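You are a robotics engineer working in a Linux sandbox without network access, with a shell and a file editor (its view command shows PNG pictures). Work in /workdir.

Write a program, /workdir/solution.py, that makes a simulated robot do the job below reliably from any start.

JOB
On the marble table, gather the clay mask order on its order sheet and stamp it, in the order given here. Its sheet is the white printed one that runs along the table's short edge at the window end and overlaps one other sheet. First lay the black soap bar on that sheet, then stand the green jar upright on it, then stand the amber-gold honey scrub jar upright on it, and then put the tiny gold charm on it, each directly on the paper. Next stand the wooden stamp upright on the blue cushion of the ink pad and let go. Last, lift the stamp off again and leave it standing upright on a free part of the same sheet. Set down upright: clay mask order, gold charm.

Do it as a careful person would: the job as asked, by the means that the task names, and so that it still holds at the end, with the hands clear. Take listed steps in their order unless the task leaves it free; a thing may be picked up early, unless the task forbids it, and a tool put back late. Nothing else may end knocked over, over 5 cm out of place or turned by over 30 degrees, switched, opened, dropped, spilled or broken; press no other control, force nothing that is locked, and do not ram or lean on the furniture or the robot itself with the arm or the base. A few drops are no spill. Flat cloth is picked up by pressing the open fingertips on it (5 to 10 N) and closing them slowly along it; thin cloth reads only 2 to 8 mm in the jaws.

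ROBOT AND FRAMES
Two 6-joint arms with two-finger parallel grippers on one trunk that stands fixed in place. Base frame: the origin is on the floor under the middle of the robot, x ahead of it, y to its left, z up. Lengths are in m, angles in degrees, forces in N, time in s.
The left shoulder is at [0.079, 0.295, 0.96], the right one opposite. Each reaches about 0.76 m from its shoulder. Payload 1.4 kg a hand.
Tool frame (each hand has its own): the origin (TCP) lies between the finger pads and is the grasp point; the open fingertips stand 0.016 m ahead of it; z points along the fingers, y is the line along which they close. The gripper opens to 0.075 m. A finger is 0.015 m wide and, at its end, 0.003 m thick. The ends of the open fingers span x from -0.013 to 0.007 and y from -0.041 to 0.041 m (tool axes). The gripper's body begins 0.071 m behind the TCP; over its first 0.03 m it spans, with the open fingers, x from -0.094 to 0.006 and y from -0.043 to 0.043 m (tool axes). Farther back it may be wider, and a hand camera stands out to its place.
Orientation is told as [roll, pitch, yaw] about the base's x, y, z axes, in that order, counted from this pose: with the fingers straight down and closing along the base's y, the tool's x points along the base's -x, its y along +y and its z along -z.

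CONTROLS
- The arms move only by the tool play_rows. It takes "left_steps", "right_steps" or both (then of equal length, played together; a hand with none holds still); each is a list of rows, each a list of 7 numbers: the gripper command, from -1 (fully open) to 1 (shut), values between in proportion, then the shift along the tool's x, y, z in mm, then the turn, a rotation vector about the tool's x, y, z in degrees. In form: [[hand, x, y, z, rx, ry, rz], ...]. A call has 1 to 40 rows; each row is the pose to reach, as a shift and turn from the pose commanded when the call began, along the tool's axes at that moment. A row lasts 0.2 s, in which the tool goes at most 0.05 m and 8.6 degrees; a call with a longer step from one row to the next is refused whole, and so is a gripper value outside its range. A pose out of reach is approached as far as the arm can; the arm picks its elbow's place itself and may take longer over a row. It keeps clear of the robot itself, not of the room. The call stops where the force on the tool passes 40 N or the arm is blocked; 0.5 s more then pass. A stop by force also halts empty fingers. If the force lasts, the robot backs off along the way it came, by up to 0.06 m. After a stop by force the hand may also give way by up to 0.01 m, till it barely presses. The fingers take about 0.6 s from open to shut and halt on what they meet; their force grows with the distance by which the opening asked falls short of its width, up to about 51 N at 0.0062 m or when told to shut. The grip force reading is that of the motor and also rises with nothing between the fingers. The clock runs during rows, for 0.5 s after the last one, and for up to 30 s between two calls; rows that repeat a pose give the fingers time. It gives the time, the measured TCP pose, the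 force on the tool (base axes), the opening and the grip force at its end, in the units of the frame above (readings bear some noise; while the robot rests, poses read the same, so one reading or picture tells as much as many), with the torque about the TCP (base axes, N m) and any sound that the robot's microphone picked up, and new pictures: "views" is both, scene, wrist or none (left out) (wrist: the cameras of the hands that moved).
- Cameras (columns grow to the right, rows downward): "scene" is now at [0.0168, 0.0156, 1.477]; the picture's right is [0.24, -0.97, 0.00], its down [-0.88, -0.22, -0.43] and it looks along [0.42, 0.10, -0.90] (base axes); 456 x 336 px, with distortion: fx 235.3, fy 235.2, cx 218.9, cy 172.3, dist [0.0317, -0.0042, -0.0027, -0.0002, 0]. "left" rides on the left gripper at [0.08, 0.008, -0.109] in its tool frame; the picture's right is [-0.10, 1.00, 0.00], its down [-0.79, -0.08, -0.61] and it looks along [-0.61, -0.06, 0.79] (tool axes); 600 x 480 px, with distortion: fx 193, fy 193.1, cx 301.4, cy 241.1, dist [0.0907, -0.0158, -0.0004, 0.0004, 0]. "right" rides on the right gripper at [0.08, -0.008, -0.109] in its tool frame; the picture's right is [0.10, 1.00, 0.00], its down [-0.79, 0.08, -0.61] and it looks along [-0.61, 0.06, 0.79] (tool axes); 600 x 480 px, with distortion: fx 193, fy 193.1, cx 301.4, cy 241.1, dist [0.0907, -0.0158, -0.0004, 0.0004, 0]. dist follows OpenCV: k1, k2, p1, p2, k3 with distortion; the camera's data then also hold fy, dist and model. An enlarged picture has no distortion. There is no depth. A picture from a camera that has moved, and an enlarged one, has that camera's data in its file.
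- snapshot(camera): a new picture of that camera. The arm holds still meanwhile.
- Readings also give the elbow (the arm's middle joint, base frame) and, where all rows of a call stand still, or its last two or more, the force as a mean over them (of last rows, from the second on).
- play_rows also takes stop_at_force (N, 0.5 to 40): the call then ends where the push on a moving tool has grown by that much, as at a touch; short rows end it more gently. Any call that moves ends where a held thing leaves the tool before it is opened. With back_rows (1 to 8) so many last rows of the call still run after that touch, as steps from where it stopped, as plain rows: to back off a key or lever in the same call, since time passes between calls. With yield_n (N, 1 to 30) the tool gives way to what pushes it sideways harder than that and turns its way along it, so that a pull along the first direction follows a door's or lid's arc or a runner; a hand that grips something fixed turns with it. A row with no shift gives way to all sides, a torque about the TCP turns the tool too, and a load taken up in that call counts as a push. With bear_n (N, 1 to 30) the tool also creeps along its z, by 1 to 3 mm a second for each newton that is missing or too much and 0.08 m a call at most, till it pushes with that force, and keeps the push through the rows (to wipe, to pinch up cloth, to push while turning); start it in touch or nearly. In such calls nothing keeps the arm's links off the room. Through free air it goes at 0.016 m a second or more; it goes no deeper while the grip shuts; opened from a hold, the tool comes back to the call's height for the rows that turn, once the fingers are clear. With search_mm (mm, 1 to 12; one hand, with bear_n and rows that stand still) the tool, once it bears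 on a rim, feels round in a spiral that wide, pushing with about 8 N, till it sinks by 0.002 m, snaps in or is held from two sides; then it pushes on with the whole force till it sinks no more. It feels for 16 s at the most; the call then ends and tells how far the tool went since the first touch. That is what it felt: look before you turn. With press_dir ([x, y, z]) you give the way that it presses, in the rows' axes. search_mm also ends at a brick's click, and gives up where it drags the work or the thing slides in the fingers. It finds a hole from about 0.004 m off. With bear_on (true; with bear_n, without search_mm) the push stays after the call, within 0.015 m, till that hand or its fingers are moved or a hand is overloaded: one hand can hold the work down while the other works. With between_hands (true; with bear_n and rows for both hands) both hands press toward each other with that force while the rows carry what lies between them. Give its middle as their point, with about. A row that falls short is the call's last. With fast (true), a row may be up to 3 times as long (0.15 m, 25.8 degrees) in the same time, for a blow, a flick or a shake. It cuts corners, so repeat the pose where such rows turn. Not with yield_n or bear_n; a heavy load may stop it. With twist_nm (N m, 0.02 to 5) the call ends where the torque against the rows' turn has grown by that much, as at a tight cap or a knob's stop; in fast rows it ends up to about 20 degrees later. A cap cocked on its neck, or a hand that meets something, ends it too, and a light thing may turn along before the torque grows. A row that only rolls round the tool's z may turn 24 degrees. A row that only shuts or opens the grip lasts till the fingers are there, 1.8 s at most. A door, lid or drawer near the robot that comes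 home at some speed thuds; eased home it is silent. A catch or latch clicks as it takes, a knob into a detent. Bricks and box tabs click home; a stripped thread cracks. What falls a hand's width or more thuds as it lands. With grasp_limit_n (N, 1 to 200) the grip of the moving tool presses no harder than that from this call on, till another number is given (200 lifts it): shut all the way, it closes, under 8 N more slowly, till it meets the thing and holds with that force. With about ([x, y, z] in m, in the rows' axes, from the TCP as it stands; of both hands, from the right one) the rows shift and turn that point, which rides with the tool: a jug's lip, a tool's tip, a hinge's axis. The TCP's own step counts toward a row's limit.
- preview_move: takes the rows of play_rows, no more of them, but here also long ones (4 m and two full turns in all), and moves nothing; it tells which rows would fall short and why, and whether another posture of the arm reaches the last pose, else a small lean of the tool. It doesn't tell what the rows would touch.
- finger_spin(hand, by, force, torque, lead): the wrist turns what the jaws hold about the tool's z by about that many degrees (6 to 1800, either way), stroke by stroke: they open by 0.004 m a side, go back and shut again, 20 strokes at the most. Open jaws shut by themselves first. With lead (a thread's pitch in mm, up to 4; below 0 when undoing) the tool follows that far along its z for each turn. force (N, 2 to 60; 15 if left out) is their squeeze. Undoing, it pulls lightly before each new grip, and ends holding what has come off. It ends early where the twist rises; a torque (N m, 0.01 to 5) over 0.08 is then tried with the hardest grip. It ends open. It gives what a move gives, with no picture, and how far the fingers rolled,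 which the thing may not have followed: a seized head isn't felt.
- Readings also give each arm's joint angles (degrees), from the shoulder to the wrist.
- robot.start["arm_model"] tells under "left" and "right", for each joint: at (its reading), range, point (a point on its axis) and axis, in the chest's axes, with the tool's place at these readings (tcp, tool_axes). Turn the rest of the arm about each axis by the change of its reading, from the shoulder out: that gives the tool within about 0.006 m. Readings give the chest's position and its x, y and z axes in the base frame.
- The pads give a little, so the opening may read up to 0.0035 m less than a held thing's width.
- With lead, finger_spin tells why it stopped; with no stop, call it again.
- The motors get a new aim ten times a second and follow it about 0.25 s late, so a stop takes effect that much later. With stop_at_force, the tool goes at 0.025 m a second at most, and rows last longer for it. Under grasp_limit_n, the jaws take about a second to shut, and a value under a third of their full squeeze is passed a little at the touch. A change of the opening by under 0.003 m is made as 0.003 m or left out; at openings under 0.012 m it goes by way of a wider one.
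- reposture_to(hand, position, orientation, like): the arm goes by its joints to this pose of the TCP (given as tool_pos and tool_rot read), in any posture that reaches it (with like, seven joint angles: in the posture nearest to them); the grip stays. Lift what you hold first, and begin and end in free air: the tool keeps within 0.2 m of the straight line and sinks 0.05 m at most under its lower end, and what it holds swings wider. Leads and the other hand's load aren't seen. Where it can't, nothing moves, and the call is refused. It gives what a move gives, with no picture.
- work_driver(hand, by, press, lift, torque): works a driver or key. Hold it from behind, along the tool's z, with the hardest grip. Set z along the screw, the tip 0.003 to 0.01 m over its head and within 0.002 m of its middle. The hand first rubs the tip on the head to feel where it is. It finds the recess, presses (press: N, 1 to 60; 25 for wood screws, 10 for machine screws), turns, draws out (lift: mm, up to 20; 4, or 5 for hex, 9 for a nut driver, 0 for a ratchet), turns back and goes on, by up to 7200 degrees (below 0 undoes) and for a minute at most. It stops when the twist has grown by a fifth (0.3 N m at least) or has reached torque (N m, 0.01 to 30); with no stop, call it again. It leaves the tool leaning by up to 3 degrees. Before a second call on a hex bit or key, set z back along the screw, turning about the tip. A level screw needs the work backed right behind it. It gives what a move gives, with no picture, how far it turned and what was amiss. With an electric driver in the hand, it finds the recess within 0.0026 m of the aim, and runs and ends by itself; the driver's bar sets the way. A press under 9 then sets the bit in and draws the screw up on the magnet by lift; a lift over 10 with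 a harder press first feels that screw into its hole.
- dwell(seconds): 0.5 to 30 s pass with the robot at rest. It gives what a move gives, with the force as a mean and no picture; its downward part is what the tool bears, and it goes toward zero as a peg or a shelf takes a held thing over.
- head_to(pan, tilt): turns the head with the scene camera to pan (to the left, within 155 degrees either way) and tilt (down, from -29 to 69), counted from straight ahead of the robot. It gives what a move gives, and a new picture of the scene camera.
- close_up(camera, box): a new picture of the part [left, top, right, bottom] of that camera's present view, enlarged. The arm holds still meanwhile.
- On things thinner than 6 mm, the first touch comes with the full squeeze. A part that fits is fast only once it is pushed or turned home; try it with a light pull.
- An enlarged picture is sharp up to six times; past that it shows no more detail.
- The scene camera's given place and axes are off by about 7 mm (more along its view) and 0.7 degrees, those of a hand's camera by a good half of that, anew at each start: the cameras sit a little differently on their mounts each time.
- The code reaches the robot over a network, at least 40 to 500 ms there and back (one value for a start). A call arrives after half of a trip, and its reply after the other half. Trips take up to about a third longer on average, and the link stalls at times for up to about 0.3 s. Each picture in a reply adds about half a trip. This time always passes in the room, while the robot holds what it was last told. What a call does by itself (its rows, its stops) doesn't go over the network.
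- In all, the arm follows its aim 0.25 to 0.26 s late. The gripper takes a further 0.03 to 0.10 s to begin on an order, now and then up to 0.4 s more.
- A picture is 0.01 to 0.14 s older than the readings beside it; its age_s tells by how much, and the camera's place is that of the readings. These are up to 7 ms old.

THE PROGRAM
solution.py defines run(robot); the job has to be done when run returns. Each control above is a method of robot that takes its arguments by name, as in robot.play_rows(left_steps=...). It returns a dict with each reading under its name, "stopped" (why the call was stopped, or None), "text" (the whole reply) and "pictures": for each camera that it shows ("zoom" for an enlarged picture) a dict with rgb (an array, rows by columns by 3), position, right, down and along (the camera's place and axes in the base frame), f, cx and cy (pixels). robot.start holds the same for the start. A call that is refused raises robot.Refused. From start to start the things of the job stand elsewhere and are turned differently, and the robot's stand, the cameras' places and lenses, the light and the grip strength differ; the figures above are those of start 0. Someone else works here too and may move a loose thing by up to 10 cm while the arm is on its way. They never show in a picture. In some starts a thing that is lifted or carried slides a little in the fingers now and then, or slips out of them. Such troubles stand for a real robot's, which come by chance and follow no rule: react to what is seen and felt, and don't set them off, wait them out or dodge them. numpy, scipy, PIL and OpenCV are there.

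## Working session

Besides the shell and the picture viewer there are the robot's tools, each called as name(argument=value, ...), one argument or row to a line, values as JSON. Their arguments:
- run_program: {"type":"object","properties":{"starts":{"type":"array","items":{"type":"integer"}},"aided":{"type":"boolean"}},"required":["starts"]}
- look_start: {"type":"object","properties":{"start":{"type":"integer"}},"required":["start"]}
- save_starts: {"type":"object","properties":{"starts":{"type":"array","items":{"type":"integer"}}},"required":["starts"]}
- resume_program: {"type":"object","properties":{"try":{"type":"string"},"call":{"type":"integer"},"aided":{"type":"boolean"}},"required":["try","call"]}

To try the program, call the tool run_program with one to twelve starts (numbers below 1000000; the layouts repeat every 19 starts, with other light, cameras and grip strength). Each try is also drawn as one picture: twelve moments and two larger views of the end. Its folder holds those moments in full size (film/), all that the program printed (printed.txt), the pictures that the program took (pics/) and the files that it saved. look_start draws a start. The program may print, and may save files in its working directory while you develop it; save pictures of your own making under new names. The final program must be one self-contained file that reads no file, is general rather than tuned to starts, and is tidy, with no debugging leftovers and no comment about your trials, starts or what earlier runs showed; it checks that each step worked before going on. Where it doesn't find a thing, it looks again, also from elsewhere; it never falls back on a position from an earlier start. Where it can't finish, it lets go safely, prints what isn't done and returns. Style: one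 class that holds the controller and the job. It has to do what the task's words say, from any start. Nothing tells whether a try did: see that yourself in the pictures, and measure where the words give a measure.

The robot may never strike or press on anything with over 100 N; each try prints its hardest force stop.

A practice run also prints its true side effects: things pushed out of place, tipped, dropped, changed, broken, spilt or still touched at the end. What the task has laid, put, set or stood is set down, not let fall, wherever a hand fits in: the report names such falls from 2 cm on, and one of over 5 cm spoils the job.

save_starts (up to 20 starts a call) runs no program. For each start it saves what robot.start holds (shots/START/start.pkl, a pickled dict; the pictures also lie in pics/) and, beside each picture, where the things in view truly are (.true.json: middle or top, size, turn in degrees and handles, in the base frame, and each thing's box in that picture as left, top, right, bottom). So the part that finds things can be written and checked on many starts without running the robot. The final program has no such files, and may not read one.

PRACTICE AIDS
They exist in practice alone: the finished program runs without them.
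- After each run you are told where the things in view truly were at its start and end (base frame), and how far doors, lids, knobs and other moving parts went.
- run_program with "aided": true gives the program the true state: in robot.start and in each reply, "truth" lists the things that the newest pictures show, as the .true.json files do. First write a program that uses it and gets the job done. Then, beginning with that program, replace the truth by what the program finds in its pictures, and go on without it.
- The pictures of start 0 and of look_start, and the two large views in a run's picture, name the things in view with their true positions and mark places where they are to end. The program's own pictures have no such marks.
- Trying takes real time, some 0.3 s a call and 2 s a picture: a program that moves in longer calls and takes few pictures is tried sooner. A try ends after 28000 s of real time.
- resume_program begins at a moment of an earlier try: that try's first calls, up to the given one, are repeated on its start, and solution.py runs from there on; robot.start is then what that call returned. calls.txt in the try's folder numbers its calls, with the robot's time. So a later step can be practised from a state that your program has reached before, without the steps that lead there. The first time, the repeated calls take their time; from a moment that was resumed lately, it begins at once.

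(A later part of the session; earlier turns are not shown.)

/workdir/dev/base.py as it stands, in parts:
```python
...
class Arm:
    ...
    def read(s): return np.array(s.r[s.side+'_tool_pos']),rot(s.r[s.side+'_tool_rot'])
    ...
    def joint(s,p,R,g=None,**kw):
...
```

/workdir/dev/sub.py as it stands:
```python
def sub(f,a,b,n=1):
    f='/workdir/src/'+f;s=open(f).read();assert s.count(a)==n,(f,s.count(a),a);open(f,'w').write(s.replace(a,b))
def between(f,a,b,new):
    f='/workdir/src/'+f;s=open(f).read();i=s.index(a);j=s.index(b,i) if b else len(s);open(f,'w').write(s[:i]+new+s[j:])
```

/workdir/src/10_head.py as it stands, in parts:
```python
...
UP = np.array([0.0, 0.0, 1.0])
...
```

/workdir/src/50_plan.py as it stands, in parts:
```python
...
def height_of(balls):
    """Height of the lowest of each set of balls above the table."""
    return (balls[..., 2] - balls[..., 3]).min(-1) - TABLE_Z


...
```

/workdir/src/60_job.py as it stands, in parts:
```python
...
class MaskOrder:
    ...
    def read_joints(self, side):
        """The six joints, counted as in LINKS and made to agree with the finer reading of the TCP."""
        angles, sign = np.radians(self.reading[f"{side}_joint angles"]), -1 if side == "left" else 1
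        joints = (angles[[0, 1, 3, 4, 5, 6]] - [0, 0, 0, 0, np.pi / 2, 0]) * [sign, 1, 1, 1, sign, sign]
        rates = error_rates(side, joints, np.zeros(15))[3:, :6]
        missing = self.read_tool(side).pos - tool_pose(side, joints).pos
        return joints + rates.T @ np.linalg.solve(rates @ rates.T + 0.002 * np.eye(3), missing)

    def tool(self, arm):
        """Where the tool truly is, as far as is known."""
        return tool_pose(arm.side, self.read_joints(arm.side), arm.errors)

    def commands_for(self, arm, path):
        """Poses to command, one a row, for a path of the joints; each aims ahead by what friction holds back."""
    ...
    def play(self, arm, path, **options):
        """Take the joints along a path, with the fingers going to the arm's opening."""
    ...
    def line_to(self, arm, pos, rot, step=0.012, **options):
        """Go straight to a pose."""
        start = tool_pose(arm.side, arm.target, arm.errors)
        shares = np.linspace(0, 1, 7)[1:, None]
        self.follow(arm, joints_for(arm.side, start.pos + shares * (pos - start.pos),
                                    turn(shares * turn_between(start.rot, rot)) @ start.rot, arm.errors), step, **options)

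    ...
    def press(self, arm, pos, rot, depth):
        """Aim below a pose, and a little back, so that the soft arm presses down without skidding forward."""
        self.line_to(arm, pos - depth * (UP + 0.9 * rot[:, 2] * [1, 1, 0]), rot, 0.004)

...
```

```bash
cd /workdir; cat src/60_job.py
```

```text
# ---------------------------------------------------------------- the controller and the job

STEPS = (("soap", "order sheet"), ("green jar", "order sheet"), ("amber jar", "order sheet"),
         ("charm", "order sheet"), ("stamp", "ink pad"), ("stamp", "order sheet"))
INKING = STEPS[4]
THINGS = ("ink pad", *JARS, "soap", "stamp", "charm")
PARKING = {"left": ([0.22, 0.5, 1.0], 0.8), "right": ([0.22, -0.5, 1.0], -0.8)}
# Turn aside from the sheet, reach, and the hand's own turn and tilt.
CALIBRATION_POSES = ((0.0, 0.42, 0.0, 0.1), (0.2, 0.5, -0.5, 0.4), (-0.2, 0.48, 0.5, 0.3), (0.0, 0.5, 0.0, 0.2))
CLEAR_OUTLINE = 0.48  # the share of a thing's outline that lies on edges of the picture if it stands as mapped
ATTEMPTS = 6
SETBACKS = (RuntimeError, ValueError)  # what a move or a check raises, and what a fit to a poor picture may


class MaskOrder:
    """Drives the two arms through the steps. After a setback the hands withdraw and the step is tried anew."""

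    def __init__(self, robot):
        self.robot, self.reading = robot, robot.start
        self.arms = [self.new_arm(side) for side in SHOULDERS]
        self.table, self.mat, self.sheets = None, None, []
        self.things, self.last_seen, self.clutter = {}, {}, []
        self.head_fix = Record(pos=np.zeros(3), rot=np.eye(3))
        self.done = []
        self.random = np.random.default_rng(0)

    # ------------------------------------------------------------ moving

    def call(self, control, **arguments):
        try:
            reply = getattr(self.robot, control)(**arguments)
        except self.robot.Refused as refusal:
            raise RuntimeError(f"{control} was refused: {refusal}") from refusal
        self.reading = {**self.reading, **reply}
        return reply

    def new_arm(self, side):
        joints, tool = self.read_joints(side), self.read_tool(side)
        camera = view_of(self.reading["pictures"][side])
        return Record(side=side, command=tool, command_known=False, target=joints, sense=np.zeros(6), bias=np.zeros(6),
                      opening=FULL_OPENING, clear_opening=FULL_OPENING, held=None, taken_at=None,
                      errors=np.zeros(15), doubt=np.diag(ERROR_SPREAD ** 2), seen_at=joints,
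                      mount=Record(pos=to_local(tool, camera.pos), rot=tool.rot.T @ camera.rot))

    def nearer_arm(self, spot):
        return min(self.arms, key=lambda arm: np.linalg.norm(spot - SHOULDERS[arm.side]))

    def read_tool(self, side):
        rot = Rotation.from_euler("xyz", self.reading[f"{side}_tool_rot"], degrees=True).as_matrix()
        return Record(pos=np.array(self.reading[f"{side}_tool_pos"]), rot=rot @ FINGERS_DOWN)

    def read_joints(self, side):
        """The six joints, counted as in LINKS and made to agree with the finer reading of the TCP."""
        angles, sign = np.radians(self.reading[f"{side}_joint angles"]), -1 if side == "left" else 1
        joints = (angles[[0, 1, 3, 4, 5, 6]] - [0, 0, 0, 0, np.pi / 2, 0]) * [sign, 1, 1, 1, sign, sign]
        rates = error_rates(side, joints, np.zeros(15))[3:, :6]
        missing = self.read_tool(side).pos - tool_pose(side, joints).pos
        return joints + rates.T @ np.linalg.solve(rates @ rates.T + 0.002 * np.eye(3), missing)

    def tool(self, arm):
        """Where the tool truly is, as far as is known."""
        return tool_pose(arm.side, self.read_joints(arm.side), arm.errors)

    def commands_for(self, arm, path):
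        """Poses to command, one a row, for a path of the joints; each aims ahead by what friction holds back."""
        poses = [arm.command]
        for joints in path:
            arm.sense, arm.target = np.clip(arm.sense + (joints - arm.target) / 0.001, -1, 1), joints
            reach = np.linalg.norm((poses[-1].pos - SHOULDERS[arm.side])[:2])
            aim = tool_pose(arm.side, joints + arm.bias + arm.sense * (FRICTION[0] + (reach - 0.5) * FRICTION[1]))
            spin, shift = twist_between(aim, poses[-1]).reshape(2, 3)
            rows = int(max(np.linalg.norm(spin) / 0.145, np.linalg.norm(shift) / 0.048)) + 1
            poses += [Record(pos=aim.pos + share * shift, rot=turn(share * spin) @ aim.rot)
                      for share in np.arange(rows)[::-1] / rows]
        return poses[1:]

    def play(self, arm, path, **options):
        """Take the joints along a path, with the fingers going to the arm's opening."""
        poses = self.commands_for(arm, path)
        for first in range(0, len(poses), 40):
            rows, start = [], arm.command
            for arm.command in poses[first:first + 40]:
                spin, shift = twist_between(start, arm.command).reshape(2, 3) @ start.rot
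                rows.append(np.hstack([1 - 2 * arm.opening / FULL_OPENING, 1000 * shift, np.degrees(spin)]).tolist())
            reply = self.call("play_rows", **{f"{arm.side}_steps": rows}, **options)
            if reply["stopped"] or "short by" in reply["text"]:
                arm.command, arm.target = self.read_tool(arm.side), self.read_joints(arm.side)
                arm.command_known, arm.sense, arm.bias = False, np.zeros(6), np.zeros(6)
                raise RuntimeError(f"the {arm.side} arm didn't get there: {reply['stopped'] or 'out of reach'}")

    def follow(self, arm, waypoints, step=0.024, **options):
        """Go through joint waypoints at so many metres a row, easing in and out."""
        waypoints = np.vstack([arm.target, waypoints])
        fine = np.vstack([np.linspace(a, b, 8, endpoint=False) for a, b in zip(waypoints, waypoints[1:])] + [waypoints[-1]])
        poses = tool_pose(arm.side, fine)
        spins = Rotation.from_matrix(poses.rot[1:] @ poses.rot[:-1].transpose(0, 2, 1)).magnitude()
        rows = np.cumsum(np.append(0, np.maximum(np.linalg.norm(np.diff(poses.pos, axis=0), axis=1) / step, spins / 0.085)))
        count = int(rows[-1]) + 3
        paces = np.minimum(np.minimum(np.arange(count) + 1, count - np.arange(count)) / 2.5, 1.0)
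        marks = np.cumsum(paces) / paces.sum() * rows[-1]
        self.play(arm, np.transpose([np.interp(marks, rows, column) for column in fine.T]), **options)

    def line_to(self, arm, pos, rot, step=0.012, **options):
        """Go straight to a pose."""
        start = tool_pose(arm.side, arm.target, arm.errors)
        shares = np.linspace(0, 1, 7)[1:, None]
        self.follow(arm, joints_for(arm.side, start.pos + shares * (pos - start.pos),
                                    turn(shares * turn_between(start.rot, rot)) @ start.rot, arm.errors), step, **options)

    def descend(self, arm, pos, rot, heights):
        """Sink toward a pose by stages in free air, making up at each for what the arm lagged at the last."""
        for height in heights:
            joints = self.read_joints(arm.side)
            arm.bias, arm.target = np.clip(arm.bias + arm.target - joints, -0.03, 0.03), joints
            self.line_to(arm, pos + height * UP, rot, 0.008)

    def press(self, arm, pos, rot, depth):
        """Aim below a pose, and a little back, so that the soft arm presses down without skidding forward."""
        self.line_to(arm, pos - depth * (UP + 0.9 * rot[:, 2] * [1, 1, 0]), rot, 0.004)

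    def touch_down(self, arm, pos, rot):
        """Sink to a pose and on, till what lies below holds the hand back."""
        self.descend(arm, pos, rot, [0.016, 0.008])
        self.line_to(arm, pos, rot, 0.004)
        for depth in (0.007, 0.012, 0.018):
            self.press(arm, pos, rot, depth)
            self.note("touch", arm, pos, depth)
            if self.tool(arm).pos[2] > pos[2] - depth + 0.004:
                break

    def travel(self, arm, pos, rot, balls):
        """Rise no higher than it takes to pass everything even with a sagging arm, and cross to above a pose."""
        start, obstacles = tool_pose(arm.side, arm.target, arm.errors), self.obstacles(self.things)
        ends = [(start.pos, start.rot), (pos, rot)]
        for level in np.arange(0.025, 0.2, 0.008):
            raised = [p + max(level - height_of(placed(balls, p, r)), 0) * UP for p, r in ends]
            path = np.linspace(*[joints_for(arm.side, p, r, arm.errors) for p, (_, r) in zip(raised, ends)], 30)
            swept = tool_pose(arm.side, path, arm.errors)
            swept = placed(balls, swept.pos - 0.008 * UP, swept.rot)
            if min(clearance(swept, obstacles).min(), height_of(swept).min()) > 0.012:
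                break
        if raised[0][2] > start.pos[2] + 0.001:
            self.line_to(arm, raised[0], start.rot)
            if self.tool(arm).pos[2] < raised[0][2] - 0.006:
                self.descend(arm, raised[0], start.rot, [0.0])
        self.follow(arm, path[-1:], 0.016 if arm.held else 0.024)

    def set_opening(self, arm, opening, **options):
        arm.opening = opening
        self.play(arm, [arm.target] * 3, **options)
        return self.reading[f"{arm.side}_opening"]

    def park(self, arm):
        """Go out of the head's view. Rows count from the commanded pose, so one in doubt is set outright here."""
        pos, heading = PARKING[arm.side]
        joints = joints_for(arm.side, np.array(pos), leaning(heading, 0.0))
        if np.abs(joints - arm.target).max() > 0.02:
            self.follow(arm, [joints])
        if not arm.command_known:
            orientation = Rotation.from_matrix(arm.command.rot @ FINGERS_DOWN).as_euler("xyz", degrees=True)
            self.call("reposture_to", hand=arm.side, position=arm.command.pos.tolist(), orientation=orientation.tolist(),
                      like=list(self.reading[f"{arm.side}_joint angles"]))
            arm.command_known = True

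    # ------------------------------------------------------------ seeing

    def flat_things(self):
        return [self.table] + self.sheets + ([self.mat] if self.mat else [])

    def picture(self, camera, box=None):
        if box is None:
            return view_of(self.call("snapshot", camera=camera)["pictures"][camera])
        return view_of(self.call("close_up", camera=camera, box=box)["pictures"]["zoom"])

    def hand_picture(self, arm):
        view = self.picture(arm.side)
        view.joints = self.read_joints(arm.side)
        return view

    def close_ups(self, camera, view, spots, radius):
        """Enlarged pictures that reach so far to the sides of some spots."""
        size, views = np.array(view.blind.shape[::-1]), []
        for spot in spots:
            half = np.minimum(radius * view.focal[0] / np.linalg.norm(spot - view.pos) / size[0], 0.5) * size
            middle = np.clip(project(view, spot), half, size - half)
            views.append(self.picture(camera, np.round(np.append(middle - half, middle + half)).astype(int).tolist()))
        return views

    def head_top_view(self, whole):
        """The near end of the table as the head sees it, enlarged and stitched."""
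        views = [whole] + self.close_ups("scene", whole, to_world(self.table, grid([0.3], [0.0], [0.0])), 0.55)
        views += self.close_ups("scene", whole, to_world(self.table, grid([0.13], [-0.28, 0.0, 0.28], [0.0])), 0.24)
        top = top_view([carried(self.head_fix, view) for view in views], 0.00125)
        read_colours(top)
        return top

    def find_workplace(self):
        """Find the table and the sheets, and correct the head camera's tilt and height by their known sizes."""
        for pan, tilt in ((0, 52), (20, 48), (-20, 48), (0, 40), (50, 50), (-50, 50)):
            whole = view_of(self.call("head_to", pan=pan, tilt=tilt)["pictures"]["scene"])
            rough = top_view([whole], 0.003)
            read_colours(rough)
            self.table = find_table(rough)
            top = self.head_top_view(whole)
            self.table = find_table(top)
            self.sheets = find_sheets(top, self.table)
            if not self.sheets:
                continue
            nominal = Record(pos=top.pos, rot=top.rot)
            freedoms = [freedom(top, np.array([0.012, 0.012, 0, 0, 0, 0.012]))]
            freedoms += [freedom(thing, SLIDING) for thing in self.flat_things()]
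            fit = fit_edges(top, self.flat_things(), freedoms, (24, 16, 12, 8, 6, 4, 3, 3))
            if min(fit.support.values()) > 0.35:
                self.head_fix = motion_between(nominal, top)
                self.mat = find_mat(top, self.table)
                return top
        raise RuntimeError("the table with the order sheet is not to be seen")

    def map_things(self, top):
        """Find the things and whatever else is in the way."""
        self.last_seen.update(self.things)
        self.things = {}
        for name in THINGS:
            thing = find_thing(name, top, self.table, list(self.things.values()), self.last_seen.get(name))
            if thing is not None:
                self.things[name] = thing
        things = list(self.things.values())
        fit = fit_edges(top, self.flat_things() + things, [freedom(thing, SLIDING) for thing in self.sheets + things])
        for thing in things:
            thing.support = fit.support[thing.name]
        if fit.support["order sheet"] < 0.35:
            self.sheets = find_sheets(top, self.table) or self.sheets
            fit_edges(top, self.flat_things() + things, [freedom(sheet, SLIDING) for sheet in self.sheets])
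        self.clutter = find_clutter(top, self.table, [TRUNK] + things + self.flat_things()[3:])
        self.note("map", None, fit, None)

    def look(self, arm, view=None):
        """Learn where a hand truly is by matching the map to its camera's picture."""
        view = view or self.hand_picture(arm)
        drift = np.diag(ERROR_DRIFT ** 2) * min(np.abs(view.joints - arm.seen_at).sum() + 0.1, 1.5)
        arm.seen_at, tool = view.joints, tool_pose(arm.side, view.joints, arm.errors)
        view.pos, view.rot = to_world(tool, arm.mount.pos), tool.rot @ arm.mount.rot
        mask_hand(view, tool, self.reading[f"{arm.side}_opening"])
        if arm.held:
            view.blind |= silhouette(view, [carried(tool, arm.held)], 8)
        rates = error_rates(arm.side, view.joints, arm.errors)
        fit = self.match(view, tool, rates, arm.doubt + drift)
        if fit.share < 0.72:
            wider = self.match(view, tool, rates, arm.doubt + np.diag((4 * ERROR_DRIFT) ** 2))
            fit = wider if wider.share > fit.share + 0.03 else fit
        if fit.matched:
            arm.errors, arm.doubt = arm.errors + fit.correction, fit.doubt
        return fit

    def match(self, view, tool, rates, doubt):
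        """Fit a hand camera to the map, and tell what that says about the arm's errors and their covariance."""
        root = np.linalg.cholesky(rates @ doubt @ rates.T)
        camera, things = Record(**vars(view)), [Record(**vars(thing)) for thing in self.things.values()]
        scene, free = self.flat_things() + things, freedom(camera, root, tool.pos)
        search_edges(camera, scene, [free], [b for b in (14, 10, 7, 5, 3.5, 2.5) if b < 3 + 250 * np.linalg.norm(root[:3])])
        fit = fit_edges(camera, scene, [free] + [freedom(thing, SLIDING / 6) for thing in things])
< truncated lines 264-266 >
...r thing in things}, fit.share > 0.55
        fit.twist = root @ free.amount
        return fit

    def check_view(self, arm, name, lenient):
        """Look whether everything, and one thing above all, is still where the map has it; refine that one."""
        fit = self.look(arm)
        self.note("look", arm, fit, name)
        for other in [name] + ([] if lenient else list(self.things)):
            points = 4 if other == name and name in self.things else 40
            if fit.points[other] >= points and fit.support[other] < (0.55 if other == name and not lenient else 0.3):
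                raise RuntimeError(f"the {other} is not where it was")
        if not fit.matched and not lenient:
            raise RuntimeError(f"the {arm.side} hand's view doesn't agree with the map")
        if name in self.things:
            self.things[name] = fit.things[name]

    def calibrate(self, arm):
        """Look at the sheet from several places, to learn the camera's mount and the arm's errors."""
        ahead = self.sheets[0].pos - SHOULDERS[arm.side]
        bearing, views, shift, matches = np.arctan2(ahead[1], ahead[0]), [], None, 0
        for attempt in range(9):
            aside, reach, heading, tilt = CALIBRATION_POSES[attempt % len(CALIBRATION_POSES)]
            pos = SHOULDERS[arm.side] + turn_about(2, bearing + aside) @ [reach, 0, 0.01 * attempt - 0.03]
            self.follow(arm, [joints_for(arm.side, pos, leaning(bearing + heading, tilt))])
            views.append(self.hand_picture(arm))
            if shift is None and len(views) >= 3:
                shift = fingertip_shift(views, arm.mount)
                if shift is not None:
                    arm.mount.pos = arm.mount.pos - shift
            while views and shift is not None:
                matches += self.look(arm, views.pop(0)).matched
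            if matches >= 3:
                self.note("text", None, f"mount {shift * 1000} after {attempt + 1}", None)
                return self.park(arm)
        raise RuntimeError(f"the {arm.side} hand's camera doesn't recognise the table")

    def inspect(self, spot):
        """A top view round a spot by the nearer hand's camera, and that camera's own view; or None."""
        arm = self.nearer_arm(spot)
        ahead = (spot - SHOULDERS[arm.side])[:2]
        pos = on_table(SHOULDERS[arm.side][:2] + unit(ahead) * np.clip(np.linalg.norm(ahead), 0.25, 0.48), 0.17)
        for other in self.arms:
            if other is not arm:
                self.park(other)
        self.follow(arm, [joints_for(arm.side, pos, leaning(np.arctan2(ahead[1], ahead[0]), 0.15), arm.errors)])
        fit = self.look(arm)
        top = top_view([fit.view], 0.00125)
        cells = pixel_on_table(top, np.dstack(np.meshgrid(*[np.arange(n) for n in top.blind.shape[::-1]])))
        top.blind |= np.linalg.norm((cells - top.pos)[..., :2], axis=-1) > 0.35
        covered = silhouette(top, self.flat_things()[1:] + list(self.things.values()), 4)
        bare = (table_margin(self.table, cells) > 0) & (covered == 0)
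        if not fit.matched or (bare & (top.blind == 0)).sum() < 2000:
            return None
        read_colours(top, bare)
        return top, fit.view

    def search(self, name):
        """Look for a thing with the hand cameras: where it was or seems to be, then all over the table's end."""
        best = self.things.pop(name, None)
        clues = [thing.pos for thing in (self.last_seen.get(name), best) if thing]
        sweep = to_world(self.table, grid([0.1, 0.28], [-0.4, -0.2, 0.0, 0.2, 0.4], [0.0]))
        for top, view in filter(None, map(self.inspect, clues + list(sweep))):
            others = list(self.things.values())
            thing = find_thing(name, top, self.table, others, self.last_seen.get(name))
            self.note("search", None, top, thing)
            if thing:
                thing.support = fit_edges(view, others + [thing], [freedom(thing, SLIDING)]).support[name]
                if thing.support > CLEAR_OUTLINE:
                    best = thing
                    break
        if best:
            self.things[name] = best
        for arm in self.arms:
            self.park(arm)

    def survey(self):
        """Map the table anew from the head, and check with the hands on what is missing, unclear or seems moved."""
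        expected = dict(self.things)
        self.map_things(self.head_top_view(self.picture("scene")))
        for name in ("ink pad", *GRIPS):
            found, before = self.things.get(name), expected.get(name)
            if not found or found.support < CLEAR_OUTLINE or (before and np.linalg.norm(found.pos - before.pos) > 0.02):
                self.search(name)

    # ------------------------------------------------------------ the job

    def obstacles(self, things):
        return [TRUNK] + self.clutter + list(things.values())

    def surface(self, name):
        """A surface to set things on, and the flat things that cover parts of it."""
        return (self.sheets[0], self.flat_things()[2:]) if name == "order sheet" else (self.things[name], [])

    def plan(self, steps, choice):
        """The way to do the first of some steps that leaves most room for the others."""
        things, names, choices = dict(self.things), [], []
        for name, onto in steps:
            found = []
            if name in things and (onto in self.things or onto == "order sheet"):
                thing = things.pop(name)
                for arm in self.arms:
                    grips = grips_on(thing, arm, self.obstacles(things), choice, self.random)
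                    if len(grips.cost):
                        found.append(transfers(thing, arm, grips, *self.surface(onto), self.obstacles(things), self.random))
            if any(len(ways.cost) for ways in found):
                ways = Record(**{key: np.concatenate([vars(ways)[key] for ways in found]) for key in vars(found[0])})
                names.append(name)
                choices.append(subset(ways, ways.cost < ways.cost.min() + 15))
                if onto == "ink pad":
                    things[name] = set_down_as(name, subset(ways, ways.cost.argmin()))
            elif not names:
                return None
        return best_first_way(names, choices)

    def approach(self, arm, name, way, lenient):
        """Bring the open fingers round a thing, looking on the way whether it is still where it was.

        For a tiny thing they feel for the table, unless there is paper under them, which they would pinch up.
        """
        grip, thing = GRIPS[name], self.things[name]
        offset, rot = way.grip_pos - thing.pos, way.grip_rot
        arm.opening, arm.clear_opening, hand = grip.opening, grip.opening, hand_balls(grip.opening)
        fingers = placed(hand[hand[:, 3] == 0], way.grip_pos, rot)
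        over_paper = clearance(fingers, self.flat_things()[1:]) < 0.003
        self.travel(arm, way.grip_pos + (TRAVEL_HEIGHT - height_of(placed(hand, way.grip_pos, rot))) * UP, rot, hand)
        self.check_view(arm, name, lenient)
        top = max(to_world(thing, part.corners)[:, 2].max() for part in thing.solids) - TABLE_Z
        for slack in (1.0, 1.0, 1.3, 1.6):
            self.descend(arm, self.things[name].pos + offset, rot, [top + 0.015 - height_of(fingers)])
            self.check_view(arm, name, lenient)
            if grip.floor:
                self.descend(arm, self.things[name].pos + offset, rot, [0.009, 0.001])
            elif over_paper:
                self.descend(arm, self.things[name].pos + offset, rot, [0.014, 0.007, 0.0025])
            else:
                self.touch_down(arm, self.things[name].pos + offset, rot)
            self.check_view(arm, name, True)
            self.note("at", arm, self.things[name].pos + offset, name)
            if np.linalg.norm(self.tool(arm).pos - self.things[name].pos - offset) < slack * grip.tolerance:
                return
        raise RuntimeError(f"the fingers don't get round the {name}")

    def grasp(self, arm, name, way):
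        grip = GRIPS[name]
        width = self.set_opening(arm, 0.0, grasp_limit_n=grip.force)
        self.note("grip", arm, way.grip_pos, name)
        if not 0.7 * grip.width < width + 0.002 < grip.width + 0.014:
            raise RuntimeError(f"the fingers shut to {1000 * width:.0f} mm on the {name}")
        arm.taken_at, self.last_seen[name] = self.tool(arm), self.things.pop(name)
        arm.held = Record(**vars(self.last_seen[name]))
        arm.held.pos, arm.held.rot = to_local(arm.taken_at, arm.held.pos), way.rot.T @ turn_about(2, way.yaw)

    def carry(self, arm, pos, rot):
        """Bring the held thing to above a pose of the tool."""
        load = placed(balls_of(arm.held), arm.held.pos, arm.held.rot)
        self.travel(arm, pos, rot, np.vstack([hand_balls(GRIPS[arm.held.name].width), load]))

    def set_down(self, arm, pos, rot):
        """Lower the held thing till it stands. Only the soap is pressed, as pressing drags and ripples the paper."""
        if arm.held.name == "soap":
            self.touch_down(arm, pos, rot)
        else:
            self.descend(arm, pos, rot, [0.016, 0.008, 0.003, 0.0])
        self.note("down", arm, pos, arm.held.name)
        thing = carried(self.tool(arm), arm.held)
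        thing.pos[2], thing.rot = (pos + rot @ arm.held.pos)[2], turn_about(2, yaw_of(thing.rot))
        self.things[thing.name], arm.held = thing, None

    def settle(self, arm, level):
        """Press a thing that has been set down, in a slack grip and ever harder, till it has sunk flat."""
        aim = tool_pose(arm.side, arm.target, arm.errors)
        self.set_opening(arm, 0.0, grasp_limit_n=1)
        for depth in (0.006, 0.014, 0.022, 0.03):
            self.press(arm, aim.pos, aim.rot, depth)
            width = self.call("dwell", seconds=10.0)[f"{arm.side}_opening"]
            self.note("settle", arm, level * UP, "")
            if self.tool(arm).pos[2] < level + 0.0015:
                break
        self.set_opening(arm, width + 0.005)

    def let_go(self, arm):
        """Stop pressing, open the fingers by stages, and lift their tips off the paper before the last."""
        arm.held, arm.target = None, self.read_joints(arm.side)
        width = self.set_opening(arm, arm.opening)
        for opening in (width + 0.003, width + 0.008):
            self.set_opening(arm, np.clip(opening, 0.013, FULL_OPENING))
        tool = self.tool(arm)
        self.line_to(arm, tool.pos + 0.004 * UP, tool.rot)
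        self.set_opening(arm, arm.clear_opening)
        self.note("open", arm, self.tool(arm).pos, "")

    def put(self, arm, onto, way, lenient):
        """Carry the held thing to its place, look whether that is still free, and set it down."""
        place = to_local(self.surface(onto)[0], way.place)
        self.carry(arm, way.pos, way.rot)
        if lenient:
            self.look(arm)
        else:
            self.check_view(arm, onto, lenient)
        pos = to_world(self.surface(onto)[0], place) - way.rot @ arm.held.pos
        self.set_down(arm, pos, way.rot)
        return pos

    def put_back(self, arm, in_place):
        """Set the held thing down where it was taken, or else right below the hand."""
        pos, rot = arm.taken_at.pos, arm.taken_at.rot
        if in_place:
            tool = self.tool(arm)
            pos, rot = np.append(tool.pos[:2], pos[2]), tool.rot
        else:
            self.carry(arm, pos, rot)
            self.look(arm)
        self.set_down(arm, pos, rot)

    def withdraw(self, arm, in_place):
        """Put back what the hand still holds, let go, rise straight up out of the things, and park."""
        if arm.held and self.call("dwell", seconds=1.0)[f"{arm.side}_opening"] > GRIPS[arm.held.name].width / 3:
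            self.put_back(arm, in_place)
        if arm.opening < arm.clear_opening:
            self.let_go(arm)
        tool = self.tool(arm)
        rise = TRAVEL_HEIGHT - height_of(placed(hand_balls(arm.opening), tool.pos, tool.rot))
        if rise > 0.005:
            self.line_to(arm, tool.pos + rise * UP, tool.rot)
        self.park(arm)

    def clear_hands(self):
        for attempt in range(4):
            try:
                for arm in self.arms:
                    self.withdraw(arm, in_place=attempt > 1)
                return
            except SETBACKS as setback:
                print(f"Setback: {setback}.")
        raise RuntimeError("the hands don't get clear")

    def stands_on(self, name, onto):
        if name not in self.things or (onto != "order sheet" and onto not in self.things):
            return False
        thing = self.things[name]
        return room_on(*self.surface(onto), to_world(thing, balls_of(thing)[:, :3])) > -0.004

    def review(self, latest):
        """Strike out the steps whose things aren't where they belong; the latest must also show its upright outline."""
        self.done = [step for step in self.done if step == INKING or self.stands_on(*step)]
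        if latest in self.done and not (self.stands_on(*latest) and self.things[latest[0]].support > CLEAR_OUTLINE):
            self.done.remove(latest)

    def steps_left(self):
        return [step for step in STEPS if step not in self.done]

    def do_step(self, name, onto, lenient):
        way = self.plan(self.steps_left(), USUAL_GRIPS) or self.plan([(name, onto)], AWKWARD_GRIPS)
        if way is None:
            raise RuntimeError(f"there is no way to bring the {name} to the {onto}")
        arm = next(arm for arm in self.arms if arm.side == way.side)
        self.note("plan", arm, way, name)
        self.approach(arm, name, way, lenient)
        self.grasp(arm, name, way)
        pos = self.put(arm, onto, way, lenient)
        self.done.append((name, onto))
        if name == "soap":
            self.settle(arm, pos[2])

    def note(self, *what):
        pass

    def work(self):
        """Take the steps in order. One counts as done once it is seen to be, and while it stays so."""
        self.clear_hands()
        self.map_things(self.find_workplace())
        for arm in self.arms:
            self.calibrate(arm)
        self.survey()
        tried = []
        while self.steps_left() and tried.count(self.steps_left()[0]) < ATTEMPTS:
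            step = self.steps_left()[0]
            try:
                self.do_step(*step, lenient=tried.count(step) > 1)
            except SETBACKS as setback:
                print(f"Setback: {setback}.")
                self.note("text", None, setback, None)
            tried.append(step)
            self.clear_hands()
            self.survey()
            self.review(step)

    def run(self):
        try:
            self.work()
        except SETBACKS as failure:
            print(f"Giving up: {failure}.")
        for name, onto in self.steps_left():
            print(f"Not done: the {name} onto the {onto}.")


def run(robot):
    MaskOrder(robot).run()
```

```bash
cd /workdir; cat src/50_plan.py; sed -n 260,270p src/60_job.py
```

```text
# ---------------------------------------------------------------- choosing grips and places

# anchor: the point of the tool that comes to that height on the thing's axis; floor: least height of the
# fingertips, which at 0 rest on the table; width: of the thing between the pads; opening: of the fingers on
# their way down and up; tolerance: how far off the hand may be when it shuts.
JAR_GRIP = dict(anchor=(0, 0, 0.002), floor=0.004, width=0.053, opening=0.075, force=25, tolerance=0.006)
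GRIPS = {
    "soap": Record(**{**JAR_GRIP, "width": 0.055, "floor": 0.005}, height=0.012),
    "green jar": Record(**JAR_GRIP, height=0.04),
    "amber jar": Record(**JAR_GRIP, height=0.044),
    "charm": Record(anchor=(0.0015, 0, 0.009), floor=0.0, width=0.01, opening=0.032, force=10, tolerance=0.004, height=0.0),
    "stamp": Record(**{**JAR_GRIP, "width": 0.028, "opening": 0.055}, height=0.057),
}
# How many grips to weigh, and how far one on the soap may be skewed, canted and shifted toward an end.
USUAL_GRIPS = Record(count=2500, spread=0.5, limits=(0.28, 0.14, 0.018))
AWKWARD_GRIPS = Record(count=25000, spread=0.9, limits=(0.35, 0.21, 0.028))
TRUNK = Record(name="trunk", pos=np.zeros(3), rot=np.eye(3), solids=[block(0.3, 0.8, 0.8, 0.95, step=1.0)])
TRAVEL_HEIGHT = 0.11  # of the empty hand's lowest point above the table
FAR = 0.04  # clearances beyond this aren't told apart


def balls_of(thing):
    """Points all over a thing, as balls in its frame."""
    points = np.vstack([part.at for part in thing.solids])
    points = points[np.argsort(-np.linalg.norm(points - points.mean(0), axis=1))]
    points = points[np.unique(points // 0.014, axis=0, return_index=True)[1]]
    return np.column_stack([points, np.zeros(len(points))])


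def placed(balls, pos, rot):
    """Balls at one or many poses."""
    centres = balls[:, :3] @ np.swapaxes(rot, -1, -2) + pos[..., None, :]
    return np.concatenate([centres, np.broadcast_to(balls[:, 3:], centres.shape[:-1] + (1,))], -1).astype(np.float32)


def outside(thing, part, points, upright_faces_only=False):
    """How far points lie outside a part of a thing, at the least."""
    local = to_local(thing, points)
    if part.is_round:
        low, high = part.corners.min(0), part.corners.max(0)
        gaps = np.stack([np.hypot(local[..., 0], local[..., 1]) - high[0],
                         np.maximum(low[2] - local[..., 2], local[..., 2] - high[2])])
        return np.linalg.norm(np.maximum(gaps, 0), axis=0) + np.minimum(gaps.max(0), 0)
    planes = part.planes[np.abs(part.planes[:, 2]) < 0.01] if upright_faces_only else part.planes
    return (local @ planes[:, :3].T + planes[:, 3]).max(-1)


def clearance(balls, things):
    """The least gap between each set of balls and the things."""
    gaps = np.full(balls.shape[:-1], FAR)
    for thing in things:
        corners = to_world(thing, np.vstack([part.corners for part in thing.solids]))
        low, high = corners.min(0), corners.max(0)
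        near = np.ones(gaps.shape, bool)
        for axis in range(3):
            near &= np.abs(balls[..., axis] - (low + high)[axis] / 2) < (high - low)[axis] / 2 + FAR + balls[..., 3]
        close = balls[near]
        for part in thing.solids:
            gaps[near] = np.minimum(gaps[near], outside(thing, part, close[:, :3]) - close[:, 3])
    return gaps.min(-1)


def height_of(balls):
    """Height of the lowest of each set of balls above the table."""
    return (balls[..., 2] - balls[..., 3]).min(-1) - TABLE_Z


def room_on(surface, covers, points):
    """How far each set of points stays inside a surface and away from the flat things that cover it."""
    room = -outside(surface, surface.solids[0], points, True)
    for cover in covers:
        room = np.minimum(room, outside(cover, cover.solids[0], points, True))
    return room.min(-1)


def shortfall(value, least, ample):
    """A cost that is nothing from an ample value on, ten near the least, and prohibitive below that."""
    return np.where(value < least, np.inf, 10 * np.clip((ample - value) / (ample - least), 0, 1) ** 2)


def posture_cost(arm, pos, rot):
    """Joints near their ends, an outstretched elbow and a hand turned far aside all cost."""
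    joints = joints_for(arm.side, pos, rot, arm.errors)
    raised = joints_for(arm.side, pos + TRAVEL_HEIGHT * UP, rot, arm.errors)
    raised[..., 2] = joints[..., 2]
    margin = np.minimum(joint_margin(joints), joint_margin(raised))
    return (0.4 * shortfall(margin, 0.0, 0.15) + 0.2 * shortfall(joints[..., 2], 0.0, 1.2)
            + 0.6 * (joints[..., 5] + arm.errors[5]) ** 2)


def hand_cost(hand, pos, rot, obstacles):
    """The cost of the hand's nearness to things, and of its camera's nearness to the table."""
    balls = placed(hand, pos, rot)
    return (shortfall(clearance(balls, obstacles), 0.004, 0.022)
            + shortfall(height_of(balls[:, hand[:, 3] > 0]), 0.003, 0.018))


def subset(options, keep):
    return Record(**{key: values[keep] for key, values in vars(options).items()})


def cheapest(ways, count):
    """The cheapest few possible ways at each spot."""
    order = np.lexsort([ways.cost, ways.spot])
    rank = np.arange(len(order)) - np.searchsorted(ways.spot[order], ways.spot[order])
    return subset(ways, order[(rank < count) & np.isfinite(ways.cost[order])])


def grips_on(thing, arm, obstacles, choice, random):
    """Tool poses that take a thing, with their costs."""
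    grip, radial, count = GRIPS[thing.name], thing.pos - SHOULDERS[arm.side], choice.count
    tilt = np.radians(random.uniform(-15, 53, count))
    heading = np.arctan2(radial[1], radial[0]) + np.clip(random.normal(0, 0.8, count), -2, 2)
    skew, cant, along = np.zeros((3, count))
    if thing.name == "soap":
        skew, cant, along = (np.clip(random.normal(0, choice.spread, (count, 3)), -1, 1) * choice.limits).T
        heading += wrap(yaw_of(thing.rot) - heading, np.pi) + skew
    rot = leaning(heading, tilt, cant)
    pos = thing.pos + grip.height * UP + along[:, None] * thing.rot[:, 0] - rot @ grip.anchor
    hand = hand_balls(grip.opening)
    pos[:, 2] += np.maximum(grip.floor - height_of(placed(hand[hand[:, 3] == 0], pos, rot)), 0)
    cost = (posture_cost(arm, pos, rot) + (tilt - 0.2) ** 2
            + (skew / 0.14) ** 2 + (cant / 0.08) ** 2 + (along / 0.014) ** 2)
    grips = subset(Record(pos=pos, rot=rot, yaw=yaw_of(thing.rot) + skew, cost=cost), np.isfinite(cost))
    grips.cost += hand_cost(hand, grips.pos, grips.rot, obstacles)
    return subset(grips, np.isfinite(grips.cost))


def transfers(thing, arm, grips, surface, covers, obstacles, random, count=15000):
    """Ways to set a thing, taken by one of some grips, down on a surface; the cheapest few at each spot."""
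    corners = surface.solids[0].corners
    spots = grid(*[np.arange(-(n // 0.012), n // 0.012 + 1) * 0.012 for n in corners.max(0)[:2]], [corners[:, 2].max()])
    spots = to_world(surface, spots)
    spots = spots[room_on(surface, covers, spots[:, None]) > 0.018]
    odds = np.exp(-(grips.cost - grips.cost.min()) / 2)
    grip, spot = random.choice(len(odds), count, p=odds / odds.sum()), random.integers(len(spots), size=count)
    spin = random.uniform(-1, 1, count) * random.choice([0.5, 2.0], count)
    swing = turn_about(2, spin)
    ways = Record(spot=spot, place=spots[spot], yaw=grips.yaw[grip] + spin, side=np.full(count, arm.side, object),
                  grip_pos=grips.pos[grip], grip_rot=grips.rot[grip], rot=swing @ grips.rot[grip],
                  pos=spots[spot] + np.einsum("nij,nj->ni", swing, grips.pos[grip] - thing.pos))
    ways.cost = (grips.cost[grip] + posture_cost(arm, ways.pos, ways.rot) + 0.3 * spin ** 2
                 + 3 * np.linalg.norm(ways.place - thing.pos, axis=1))
    ways = subset(ways, np.isfinite(ways.cost))
    ways.balls = placed(balls_of(thing), ways.place, turn_about(2, ways.yaw))
    ways.cost += shortfall(room_on(surface, covers, ways.balls[..., :3]), 0.003, 0.022)
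    ways = cheapest(ways, 20)
    hand = hand_balls(GRIPS[thing.name].opening)
    others = [other for other in obstacles if other is not surface]
    ways.cost += hand_cost(hand, ways.pos, ways.rot, obstacles) + shortfall(clearance(ways.balls, others), 0.004, 0.022)
    ways = cheapest(ways, 4)
    ways.balls = np.concatenate([ways.balls, placed(hand, ways.pos, ways.rot),
                                 placed(hand, ways.grip_pos, ways.grip_rot)], axis=1)
    return ways


def set_down_as(name, way):
    thing = thing_at(name, way.place, way.yaw)
    thing.pos = way.place.copy()
    return thing


def best_first_way(names, choices, width=16):
    """Of the ways for each of some steps, the first one of the sequence that crowds its things least."""
    plans = [Record(cost=0.0, things={}, first=None)]
    for name, ways in zip(names, choices):
        gaps, grown = {}, []
        for plan in plans:
            others = [thing for thing in plan.things.values() if thing.name != name]
            for thing in others:
                if id(thing) not in gaps:
                    gaps[id(thing)] = clearance(ways.balls, [thing])
            gap = np.min([gaps[id(thing)] for thing in others] + [np.full(len(ways.cost), FAR)], axis=0)
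            cost = plan.cost + ways.cost + np.minimum(shortfall(gap, 0.004, 0.022), 40)
            for _ in range(6):
                way = subset(ways, cost.argmin())
                grown.append(Record(cost=cost.min(), first=plan.first or way,
                                    things={**plan.things, name: set_down_as(name, way)}))
                cost[np.linalg.norm(ways.place - way.place, axis=1) < 0.02] += 1000
        plans = sorted(grown, key=lambda plan: plan.cost)[:width]
    return plans[0].first
        camera, things = Record(**vars(view)), [Record(**vars(thing)) for thing in self.things.values()]
        scene, free = self.flat_things() + things, freedom(camera, root, tool.pos)
        search_edges(camera, scene, [free], [b for b in (14, 10, 7, 5, 3.5, 2.5) if b < 3 + 250 * np.linalg.norm(root[:3])])
        fit = fit_edges(camera, scene, [free] + [freedom(thing, SLIDING / 6) for thing in things])
        gain = doubt @ rates.T @ np.linalg.inv(root.T)
        fit.correction, fit.doubt = gain @ free.amount, doubt - gain @ (np.eye(6) - fit.covariance[:6, :6]) @ gain.T
        fit.view, fit.things, fit.matched = camera, {thing.name: thing for thing in things}, fit.share > 0.55
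        fit.twist = root @ free.amount
        return fit

    def check_view(self, arm, name, lenient):
```

```bash
cd /workdir; cat dev/exp6.py; cat dev/build.py; cat dev/rec.py; cat dev/dbg.py; cat dev/judge.py; cat dev/sub.py; cat dev/brief.sh; ls runs | tail -20
```

```text
class Exp(MaskOrder):
    width=0.001
    def commands_for(self, arm, path):
        poses = [arm.command]
        for joints in path:
            arm.sense, arm.target = np.clip(arm.sense + (joints - arm.target) / self.width, -1, 1), joints
            reach = np.linalg.norm((poses[-1].pos - SHOULDERS[arm.side])[:2])
            aim = tool_pose(arm.side, joints + arm.bias + arm.sense * (FRICTION[0] + (reach - 0.5) * FRICTION[1]))
            spin, shift = twist_between(aim, poses[-1]).reshape(2, 3)
            rows = int(max(np.linalg.norm(spin) / 0.145, np.linalg.norm(shift) / 0.048)) + 1
            poses += [Record(pos=aim.pos + share * shift, rot=turn(share * spin) @ aim.rot) for share in np.arange(rows)[::-1] / rows]
        return poses[1:]
    def cart(s,arm,pos,rot,gain=1.0):
        t=s.tool(arm);shift=gain*(pos-t.pos);spin=gain*turn_between(t.rot,rot);n=int(np.linalg.norm(shift)/0.006)+3;c=arm.command
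        sh=(1-np.cos(np.pi*(np.arange(n)+1)/n))/2
        rows=[np.hstack([-1,1000*k*shift@c.rot,np.degrees(k*spin@c.rot)]).tolist() for k in sh]
        r=s.call('play_rows',right_steps=rows);arm.command=Record(pos=c.pos+shift,rot=turn(spin)@c.rot);arm.target=s.read_joints('right')
        if r['stopped'] or 'short by' in r['text']:
            arm.command=s.read_tool('right');arm.command_known=False;raise RuntimeError('short')
    def work(s):
        s.clear_hands();rng=np.random.default_rng(SEED);arm=s.arms[1];res={}
        for k in range(20):
            el=np.radians([37,40,44,50,60][k%5]);rot=leaning(rng.uniform(-0.6,0.6),np.radians(rng.uniform(35,52)));b=rng.uniform(-0.5,0.0)
            P=SHOULDERS['right']+np.outer(np.arange(0.4,0.75,0.0005),[np.cos(b),np.sin(b),0])+[0,0,-0.12]
            rot=turn_about(2,b)@rot;q=joints_for('right',P,np.tile(rot,(len(P),1,1)));pos=P[np.abs(q[:,2]-el).argmin()];dl=rng.normal(0,0.002,3)
            for m in MODES:
                arm.bias=np.zeros(6);s.width=0.001
                try:
                    s.follow(arm,[joints_for('right',pos+0.07*UP-0.05*np.array([np.cos(b),np.sin(b),0]),rot),joints_for('right',pos+0.07*UP,rot)])
                    E=[];stage(s,m,arm,pos+dl+0.035*UP,rot,True)
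                    for h in (0.016,0.007,0.0):
                        if m=='old' or s.tool(arm).pos[2]>pos[2]+h+0.0015: stage(s,m,arm,pos+h*UP,rot,False)
                        e=(s.tool(arm).pos-pos-h*UP)*1000;E+=[np.hypot(e[0],e[1]),e[2]]
                    res.setdefault(m,[]).append(E)
                except SETBACKS as x: print(m,x);s.width=0.001;s.park(arm)
        for k,v in res.items(): v=np.array(v);print(k,'rms z',np.sqrt((v[:,1::2]**2).mean(0)).round(1),'xy',np.percentile(v[:,4],[50,85,100]).round(1),'z',np.sort(v[:,5]).round().astype(int))
        s.done=list(STEPS)
def stage(s,m,arm,pos,rot,first):
    if m=='old': s.descend(arm,pos,rot,[0.0])
    if m=='wide': s.width=0.012;s.descend(arm,pos,rot,[0.0])
    if m=='cart': s.descend(arm,pos,rot,[0.0]) if first else s.cart(arm,pos,rot)
    if m=='nobias+cart': s.line_to(arm,pos,rot,0.008) if first else s.cart(arm,pos,rot)
    if m=='nobias':  s.line_to(arm,pos,rot,0.008) if first else s.descend(arm,pos,rot,[0.0])
def run(robot): Exp(robot).run()
SEED=3;MODES=['old','wide','cart','nobias+cart','nobias']
"python3 dev/build.py [extra files]  -> solution.py"
import glob,sys
s=''.join(open(f).read() for f in sorted(glob.glob('/workdir/src/[0-9]*.py')))
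for f in sys.argv[1:]: s+='\n\n'+open('/workdir/dev/'+f).read()
open('/workdir/solution.py','w').write(s);compile(s,'solution.py','exec');print(len(s.splitlines()),'lines')
import pickle,time,traceback
np.set_printoptions(precision=2,suppress=True,linewidth=220)
class Recorder:
    def __init__(s,robot): s.robot=robot;s.start=robot.start;s.Refused=robot.Refused;s.i=0;s.log=[('start',{},robot.start)]
    def __getattr__(s,name):
        def f(**kw):
            r=getattr(s.robot,name)(**kw);s.log.append((name,kw,r));s.i+=1;return r
        return f
    def save(s):
        out=[]
        for n,kw,r in s.log:
            r=dict(r);r['pictures']={k:{**p,'rgb':cv2.imencode('.png',np.asarray(p['rgb'],np.uint8))[1]} for k,p in r.get('pictures',{}).items()};out.append((n,kw,r))
        pickle.dump(out,open('log.pkl','wb'))
import sys
SHOTS=False
class Debug(MaskOrder):
    lines=[]
    def say(s,*a): s.lines.append(f"[{getattr(s.robot,'i',len(s.robot.log)-1)}] "+' '.join(str(x) for x in a))
    def note(s,tag,arm,x,name):
        R=s.reading;d=arm and arm.side
        if tag=='plan':
            z=x.grip_rot[:,2];s.say('PLAN',name,d,'cost',round(float(x.cost),1),'tilt',round(np.degrees(np.arccos(-z[2]))),'to',x.place[:2]*1000)
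        elif tag=='map':
            s.say('MAP',' '.join(f"{k[:5]}({1000*t.pos[0]:.0f},{1000*t.pos[1]:.0f} {t.score:.2f} {x.support[k]:.1f})" for k,t in s.things.items()),f"sheet {x.support['order sheet']:.1f}")
        elif tag=='search':
            s.say(' search',name and (name.name,name.pos*1000,round(float(name.score),2)))
        elif tag=='look':
            s.say(' look',round(x.share,2),np.degrees(x.twist[:3]).round(1),(x.twist[3:]*1000).round(1),' '.join(f"{k[:5]} {v:.1f}/{x.points[k]}" for k,v in x.support.items() if x.points[k]),((x.things[name].pos-s.things[name].pos)[:2]*1000).round(1) if name in s.things else '')
        elif tag=='text': s.say(' ',x)
        else:
            s.say(' ',tag,name,((s.tool(arm).pos-x)*1000).round(1),'F',R[d+'_force'],'w',R[d+'_opening'],R[d+'_grip_force'])
            if SHOTS and tag in('at','grip','down','open'): s.robot.close_up(camera=d,box=[200,160,400,320])
def run(robot):
    robot=Recorder(robot);J=Debug(robot)
    try: J.run()
    except Exception: traceback.print_exc(file=sys.stdout)
    robot.save();open('notes.txt','w').write('\n'.join(J.lines)+'\n')
"judge aided logs: margins on sheet / pad, tilts, gaps, how far things were nudged while not held"
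exec(open('/workdir/dev/lib.py').read())
np.set_printoptions(precision=0)
NAMES=['soap','green jar','amber jar','charm','stamp']
def inside(c,p):
    c=np.array(c)[:,:2];m=c.mean(0);d=[]
    for a,b in zip(c,np.roll(c,-1,0)):
        n=unit(np.array([b[1]-a[1],a[0]-b[0]]));n*=np.sign(n@(m-a));d.append((p[:,:2]-a)@n)
    return np.min(d,0)
def body(n,t):
    b=thing_at(n,t['centre'],np.radians(t['yaw']));return b
for run in sys.argv[1:]:
    log=pickle.load(open(f'/workdir/runs/{run}/log.pkl','rb'));S={};held=None;pad=[];nudge={};top={};J=MaskOrder.__new__(MaskOrder);J.reading=log[0][2];first={};seq=[];maxt={}
    for i,(n,kw,r) in enumerate(log):
        J.reading={**J.reading,**r};old=dict(S)
        for t in r.get('truth',[]):
            k=TRUE.get(t['name'],t['name'])
            if k=='ink pad' and 'top' not in t: continue
            S[k]=t;first.setdefault(k,t)
        was=held
        if n=='play_rows':
            s='left' if 'left_steps' in kw else 'right';shut=kw[s+'_steps'][-1][0]>0.99
            if shut and held is None: held=min([k for k in NAMES if k in S],key=lambda k:np.linalg.norm(S[k]['centre']-J.read_tool(s).pos))
            if not shut and held: seq.append(held[:2]);held=None
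        for k in NAMES+['cream jar']:
            if k in S: maxt[k]=max(maxt.get(k,0),S[k]['tilt'])
            if k in S and k in old and k not in(held,was):
                d=np.linalg.norm(np.array(S[k]['centre'])-old[k]['centre'])*1000
                if d>4: nudge.setdefault(k[:5],[]).append(f"{d:.0f}@{i}")
        if held and held in S: top[held]=max(top.get(held,0),S[held]['centre'][2]-first[held]['centre'][2])
        if n=='snapshot' and kw['camera']=='scene' and 'stamp' in S and S['stamp']['centre'][2]>0.808:
            P=thing_at('ink pad',S['ink pad']['top'],np.radians(S['ink pad']['yaw']));b=body('stamp',S['stamp'])
            pad.append(f"{1000*room_on(P,[],to_world(b,b.solids[0].corners)):.0f}t{S['stamp']['tilt']}")
    B={k:body(k,S[k]) for k in NAMES if k in S};pts={k:to_world(b,np.vstack([p.at for p in b.solids])) for k,b in B.items()}
    m=[f"{1000*inside(S['order sheet']['own_corners'],pts[k]).min():.0f}" for k in B]
    sh=np.array(S['order sheet']['own_corners']);sh0=np.array(first['order sheet']['own_corners'])
    other=S.get('bath salts order sheet');om=''
    if other: om=f" oth {min(-1000*inside(other['own_corners'],pts[k]).max() for k in B):.0f}"
    gap=min((clearance(np.c_[pts[k],0*pts[k][:,0]],[B[j] for j in B if j!=k]),k) for k in B)
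    print(run[4:],'.'.join(seq),'| in',' '.join(m)+om,'| tilt',[S[k]['tilt'] for k in B],'max',max(maxt.values()),'| gap',round(gap[0]*1000),'| pad',' '.join(pad),'| sheet',round(1000*np.abs(sh-sh0).max()),'| high',[round(1000*top.get(k,0)) for k in NAMES],'|',nudge)
def sub(f,a,b,n=1):
    f='/workdir/src/'+f;s=open(f).read();assert s.count(a)==n,(f,s.count(a),a);open(f,'w').write(s.replace(a,b))
def between(f,a,b,new):
    f='/workdir/src/'+f;s=open(f).read();i=s.index(a);j=s.index(b,i) if b else len(s);open(f,'w').write(s[:i]+new+s[j:])
for r in "$@"; do echo "== $r"; cat runs/$r/printed.txt | head -20; grep -v -e look -e touch -e MAP runs/$r/notes.txt | sed 's/ F \[[^]]*\]//' | cut -c1-110 | awk '/PLAN/{printf "\n%s |",$0;next}{ $1=""; printf "%s;",$0}' | sed 's/  */ /g; s/ green jar \[/[/g; s/ amber jar \[/[/g; s/ soap \[/[/g; s/ charm \[/[/g; s/ stamp \[/[/g'; echo; done
053_start202
053_start203
053_start204
053_start205
053_start206
053_start207
053_start208
053_start209
054_start204
055_start201
055_start204
055_start209
056_start201
056_start205
056_start208
057_start204
057_start209
058_start209
059_start204
059_start209
```

```bash
cd /workdir; cp -r src src_bak7; python3 - <<'E'
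exec(open('dev/sub.py').read())
f='60_job.py'
sub(f,'''    def commands_for(self, arm, path):
        """Poses to command, one a row, for a path of the joints; each aims ahead by what friction holds back."""''',
'''    def commands_for(self, arm, path, play):
        """Poses to command, one a row, for a path of the joints; each aims ahead by what friction holds back.

        That lead builds up, or changes sides, over so much play of a joint.
        """''')
sub(f,"(joints - arm.target) / 0.001, -1, 1)","(joints - arm.target) / play, -1, 1)")
sub(f,'''    def play(self, arm, path, **options):''','''    def drive(self, arm, path, play=0.001, **options):''')
sub(f,"poses = self.commands_for(arm, path)","poses = self.commands_for(arm, path, play)")
sub(f,"self.play(arm,","self.drive(arm,",2)
between(f,"    def descend(self","    def press(self",'''    def home_in(self, arm, pos, rot, **options):
        """Go to a nearby pose in free air, making up for what the arm lagged at the last one."""
        joints = self.read_joints(arm.side)
        arm.bias, arm.target = np.clip(arm.bias + arm.target - joints, -0.03, 0.03), joints
        self.line_to(arm, pos, rot, 0.008, **options)

    def descend(self, arm, pos, rot, heights):
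        """Sink toward a pose by stages, leaving out those that the arm has already sunk to."""
        for height in heights:
            if self.tool(arm).pos[2] > pos[2] + height + 0.0015:
                self.home_in(arm, pos + height * UP, rot, play=0.012)

''')
sub(f,"self.descend(arm, raised[0], start.rot, [0.0])","self.home_in(arm, raised[0], start.rot)")
sub(f,"self.descend(arm, self.things[name].pos + offset, rot, [top + 0.015 - height_of(fingers)])",
 "self.home_in(arm, self.things[name].pos + offset + (top + 0.015 - height_of(fingers)) * UP, rot, play=0.012)")
sub(f,"[0.009, 0.001])","[0.016, 0.007, 0.001, 0.001])")
sub(f,"[0.014, 0.007, 0.0025])","[0.014, 0.007, 0.0015, 0.0015])")
sub(f,"[0.016, 0.008, 0.003, 0.0])","[0.016, 0.008, 0.003, 0.0, 0.0])")
E
grep -n "descend\|home_in" src/60_job.py; python3 dev/build.py rec.py dbg.py
```

```text
115:    def home_in(self, arm, pos, rot, **options):
121:    def descend(self, arm, pos, rot, heights):
125:                self.home_in(arm, pos + height * UP, rot, play=0.012)
133:        self.descend(arm, pos, rot, [0.016, 0.008])
155:                self.home_in(arm, raised[0], start.rot)
403:            self.home_in(arm, self.things[name].pos + offset + (top + 0.015 - height_of(fingers)) * UP, rot, play=0.012)
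406:                self.descend(arm, self.things[name].pos + offset, rot, [0.016, 0.007, 0.001, 0.001])
408:                self.descend(arm, self.things[name].pos + offset, rot, [0.014, 0.007, 0.0015, 0.0015])
437:            self.descend(arm, pos, rot, [0.016, 0.008, 0.003, 0.0, 0.0])
1518 lines
```

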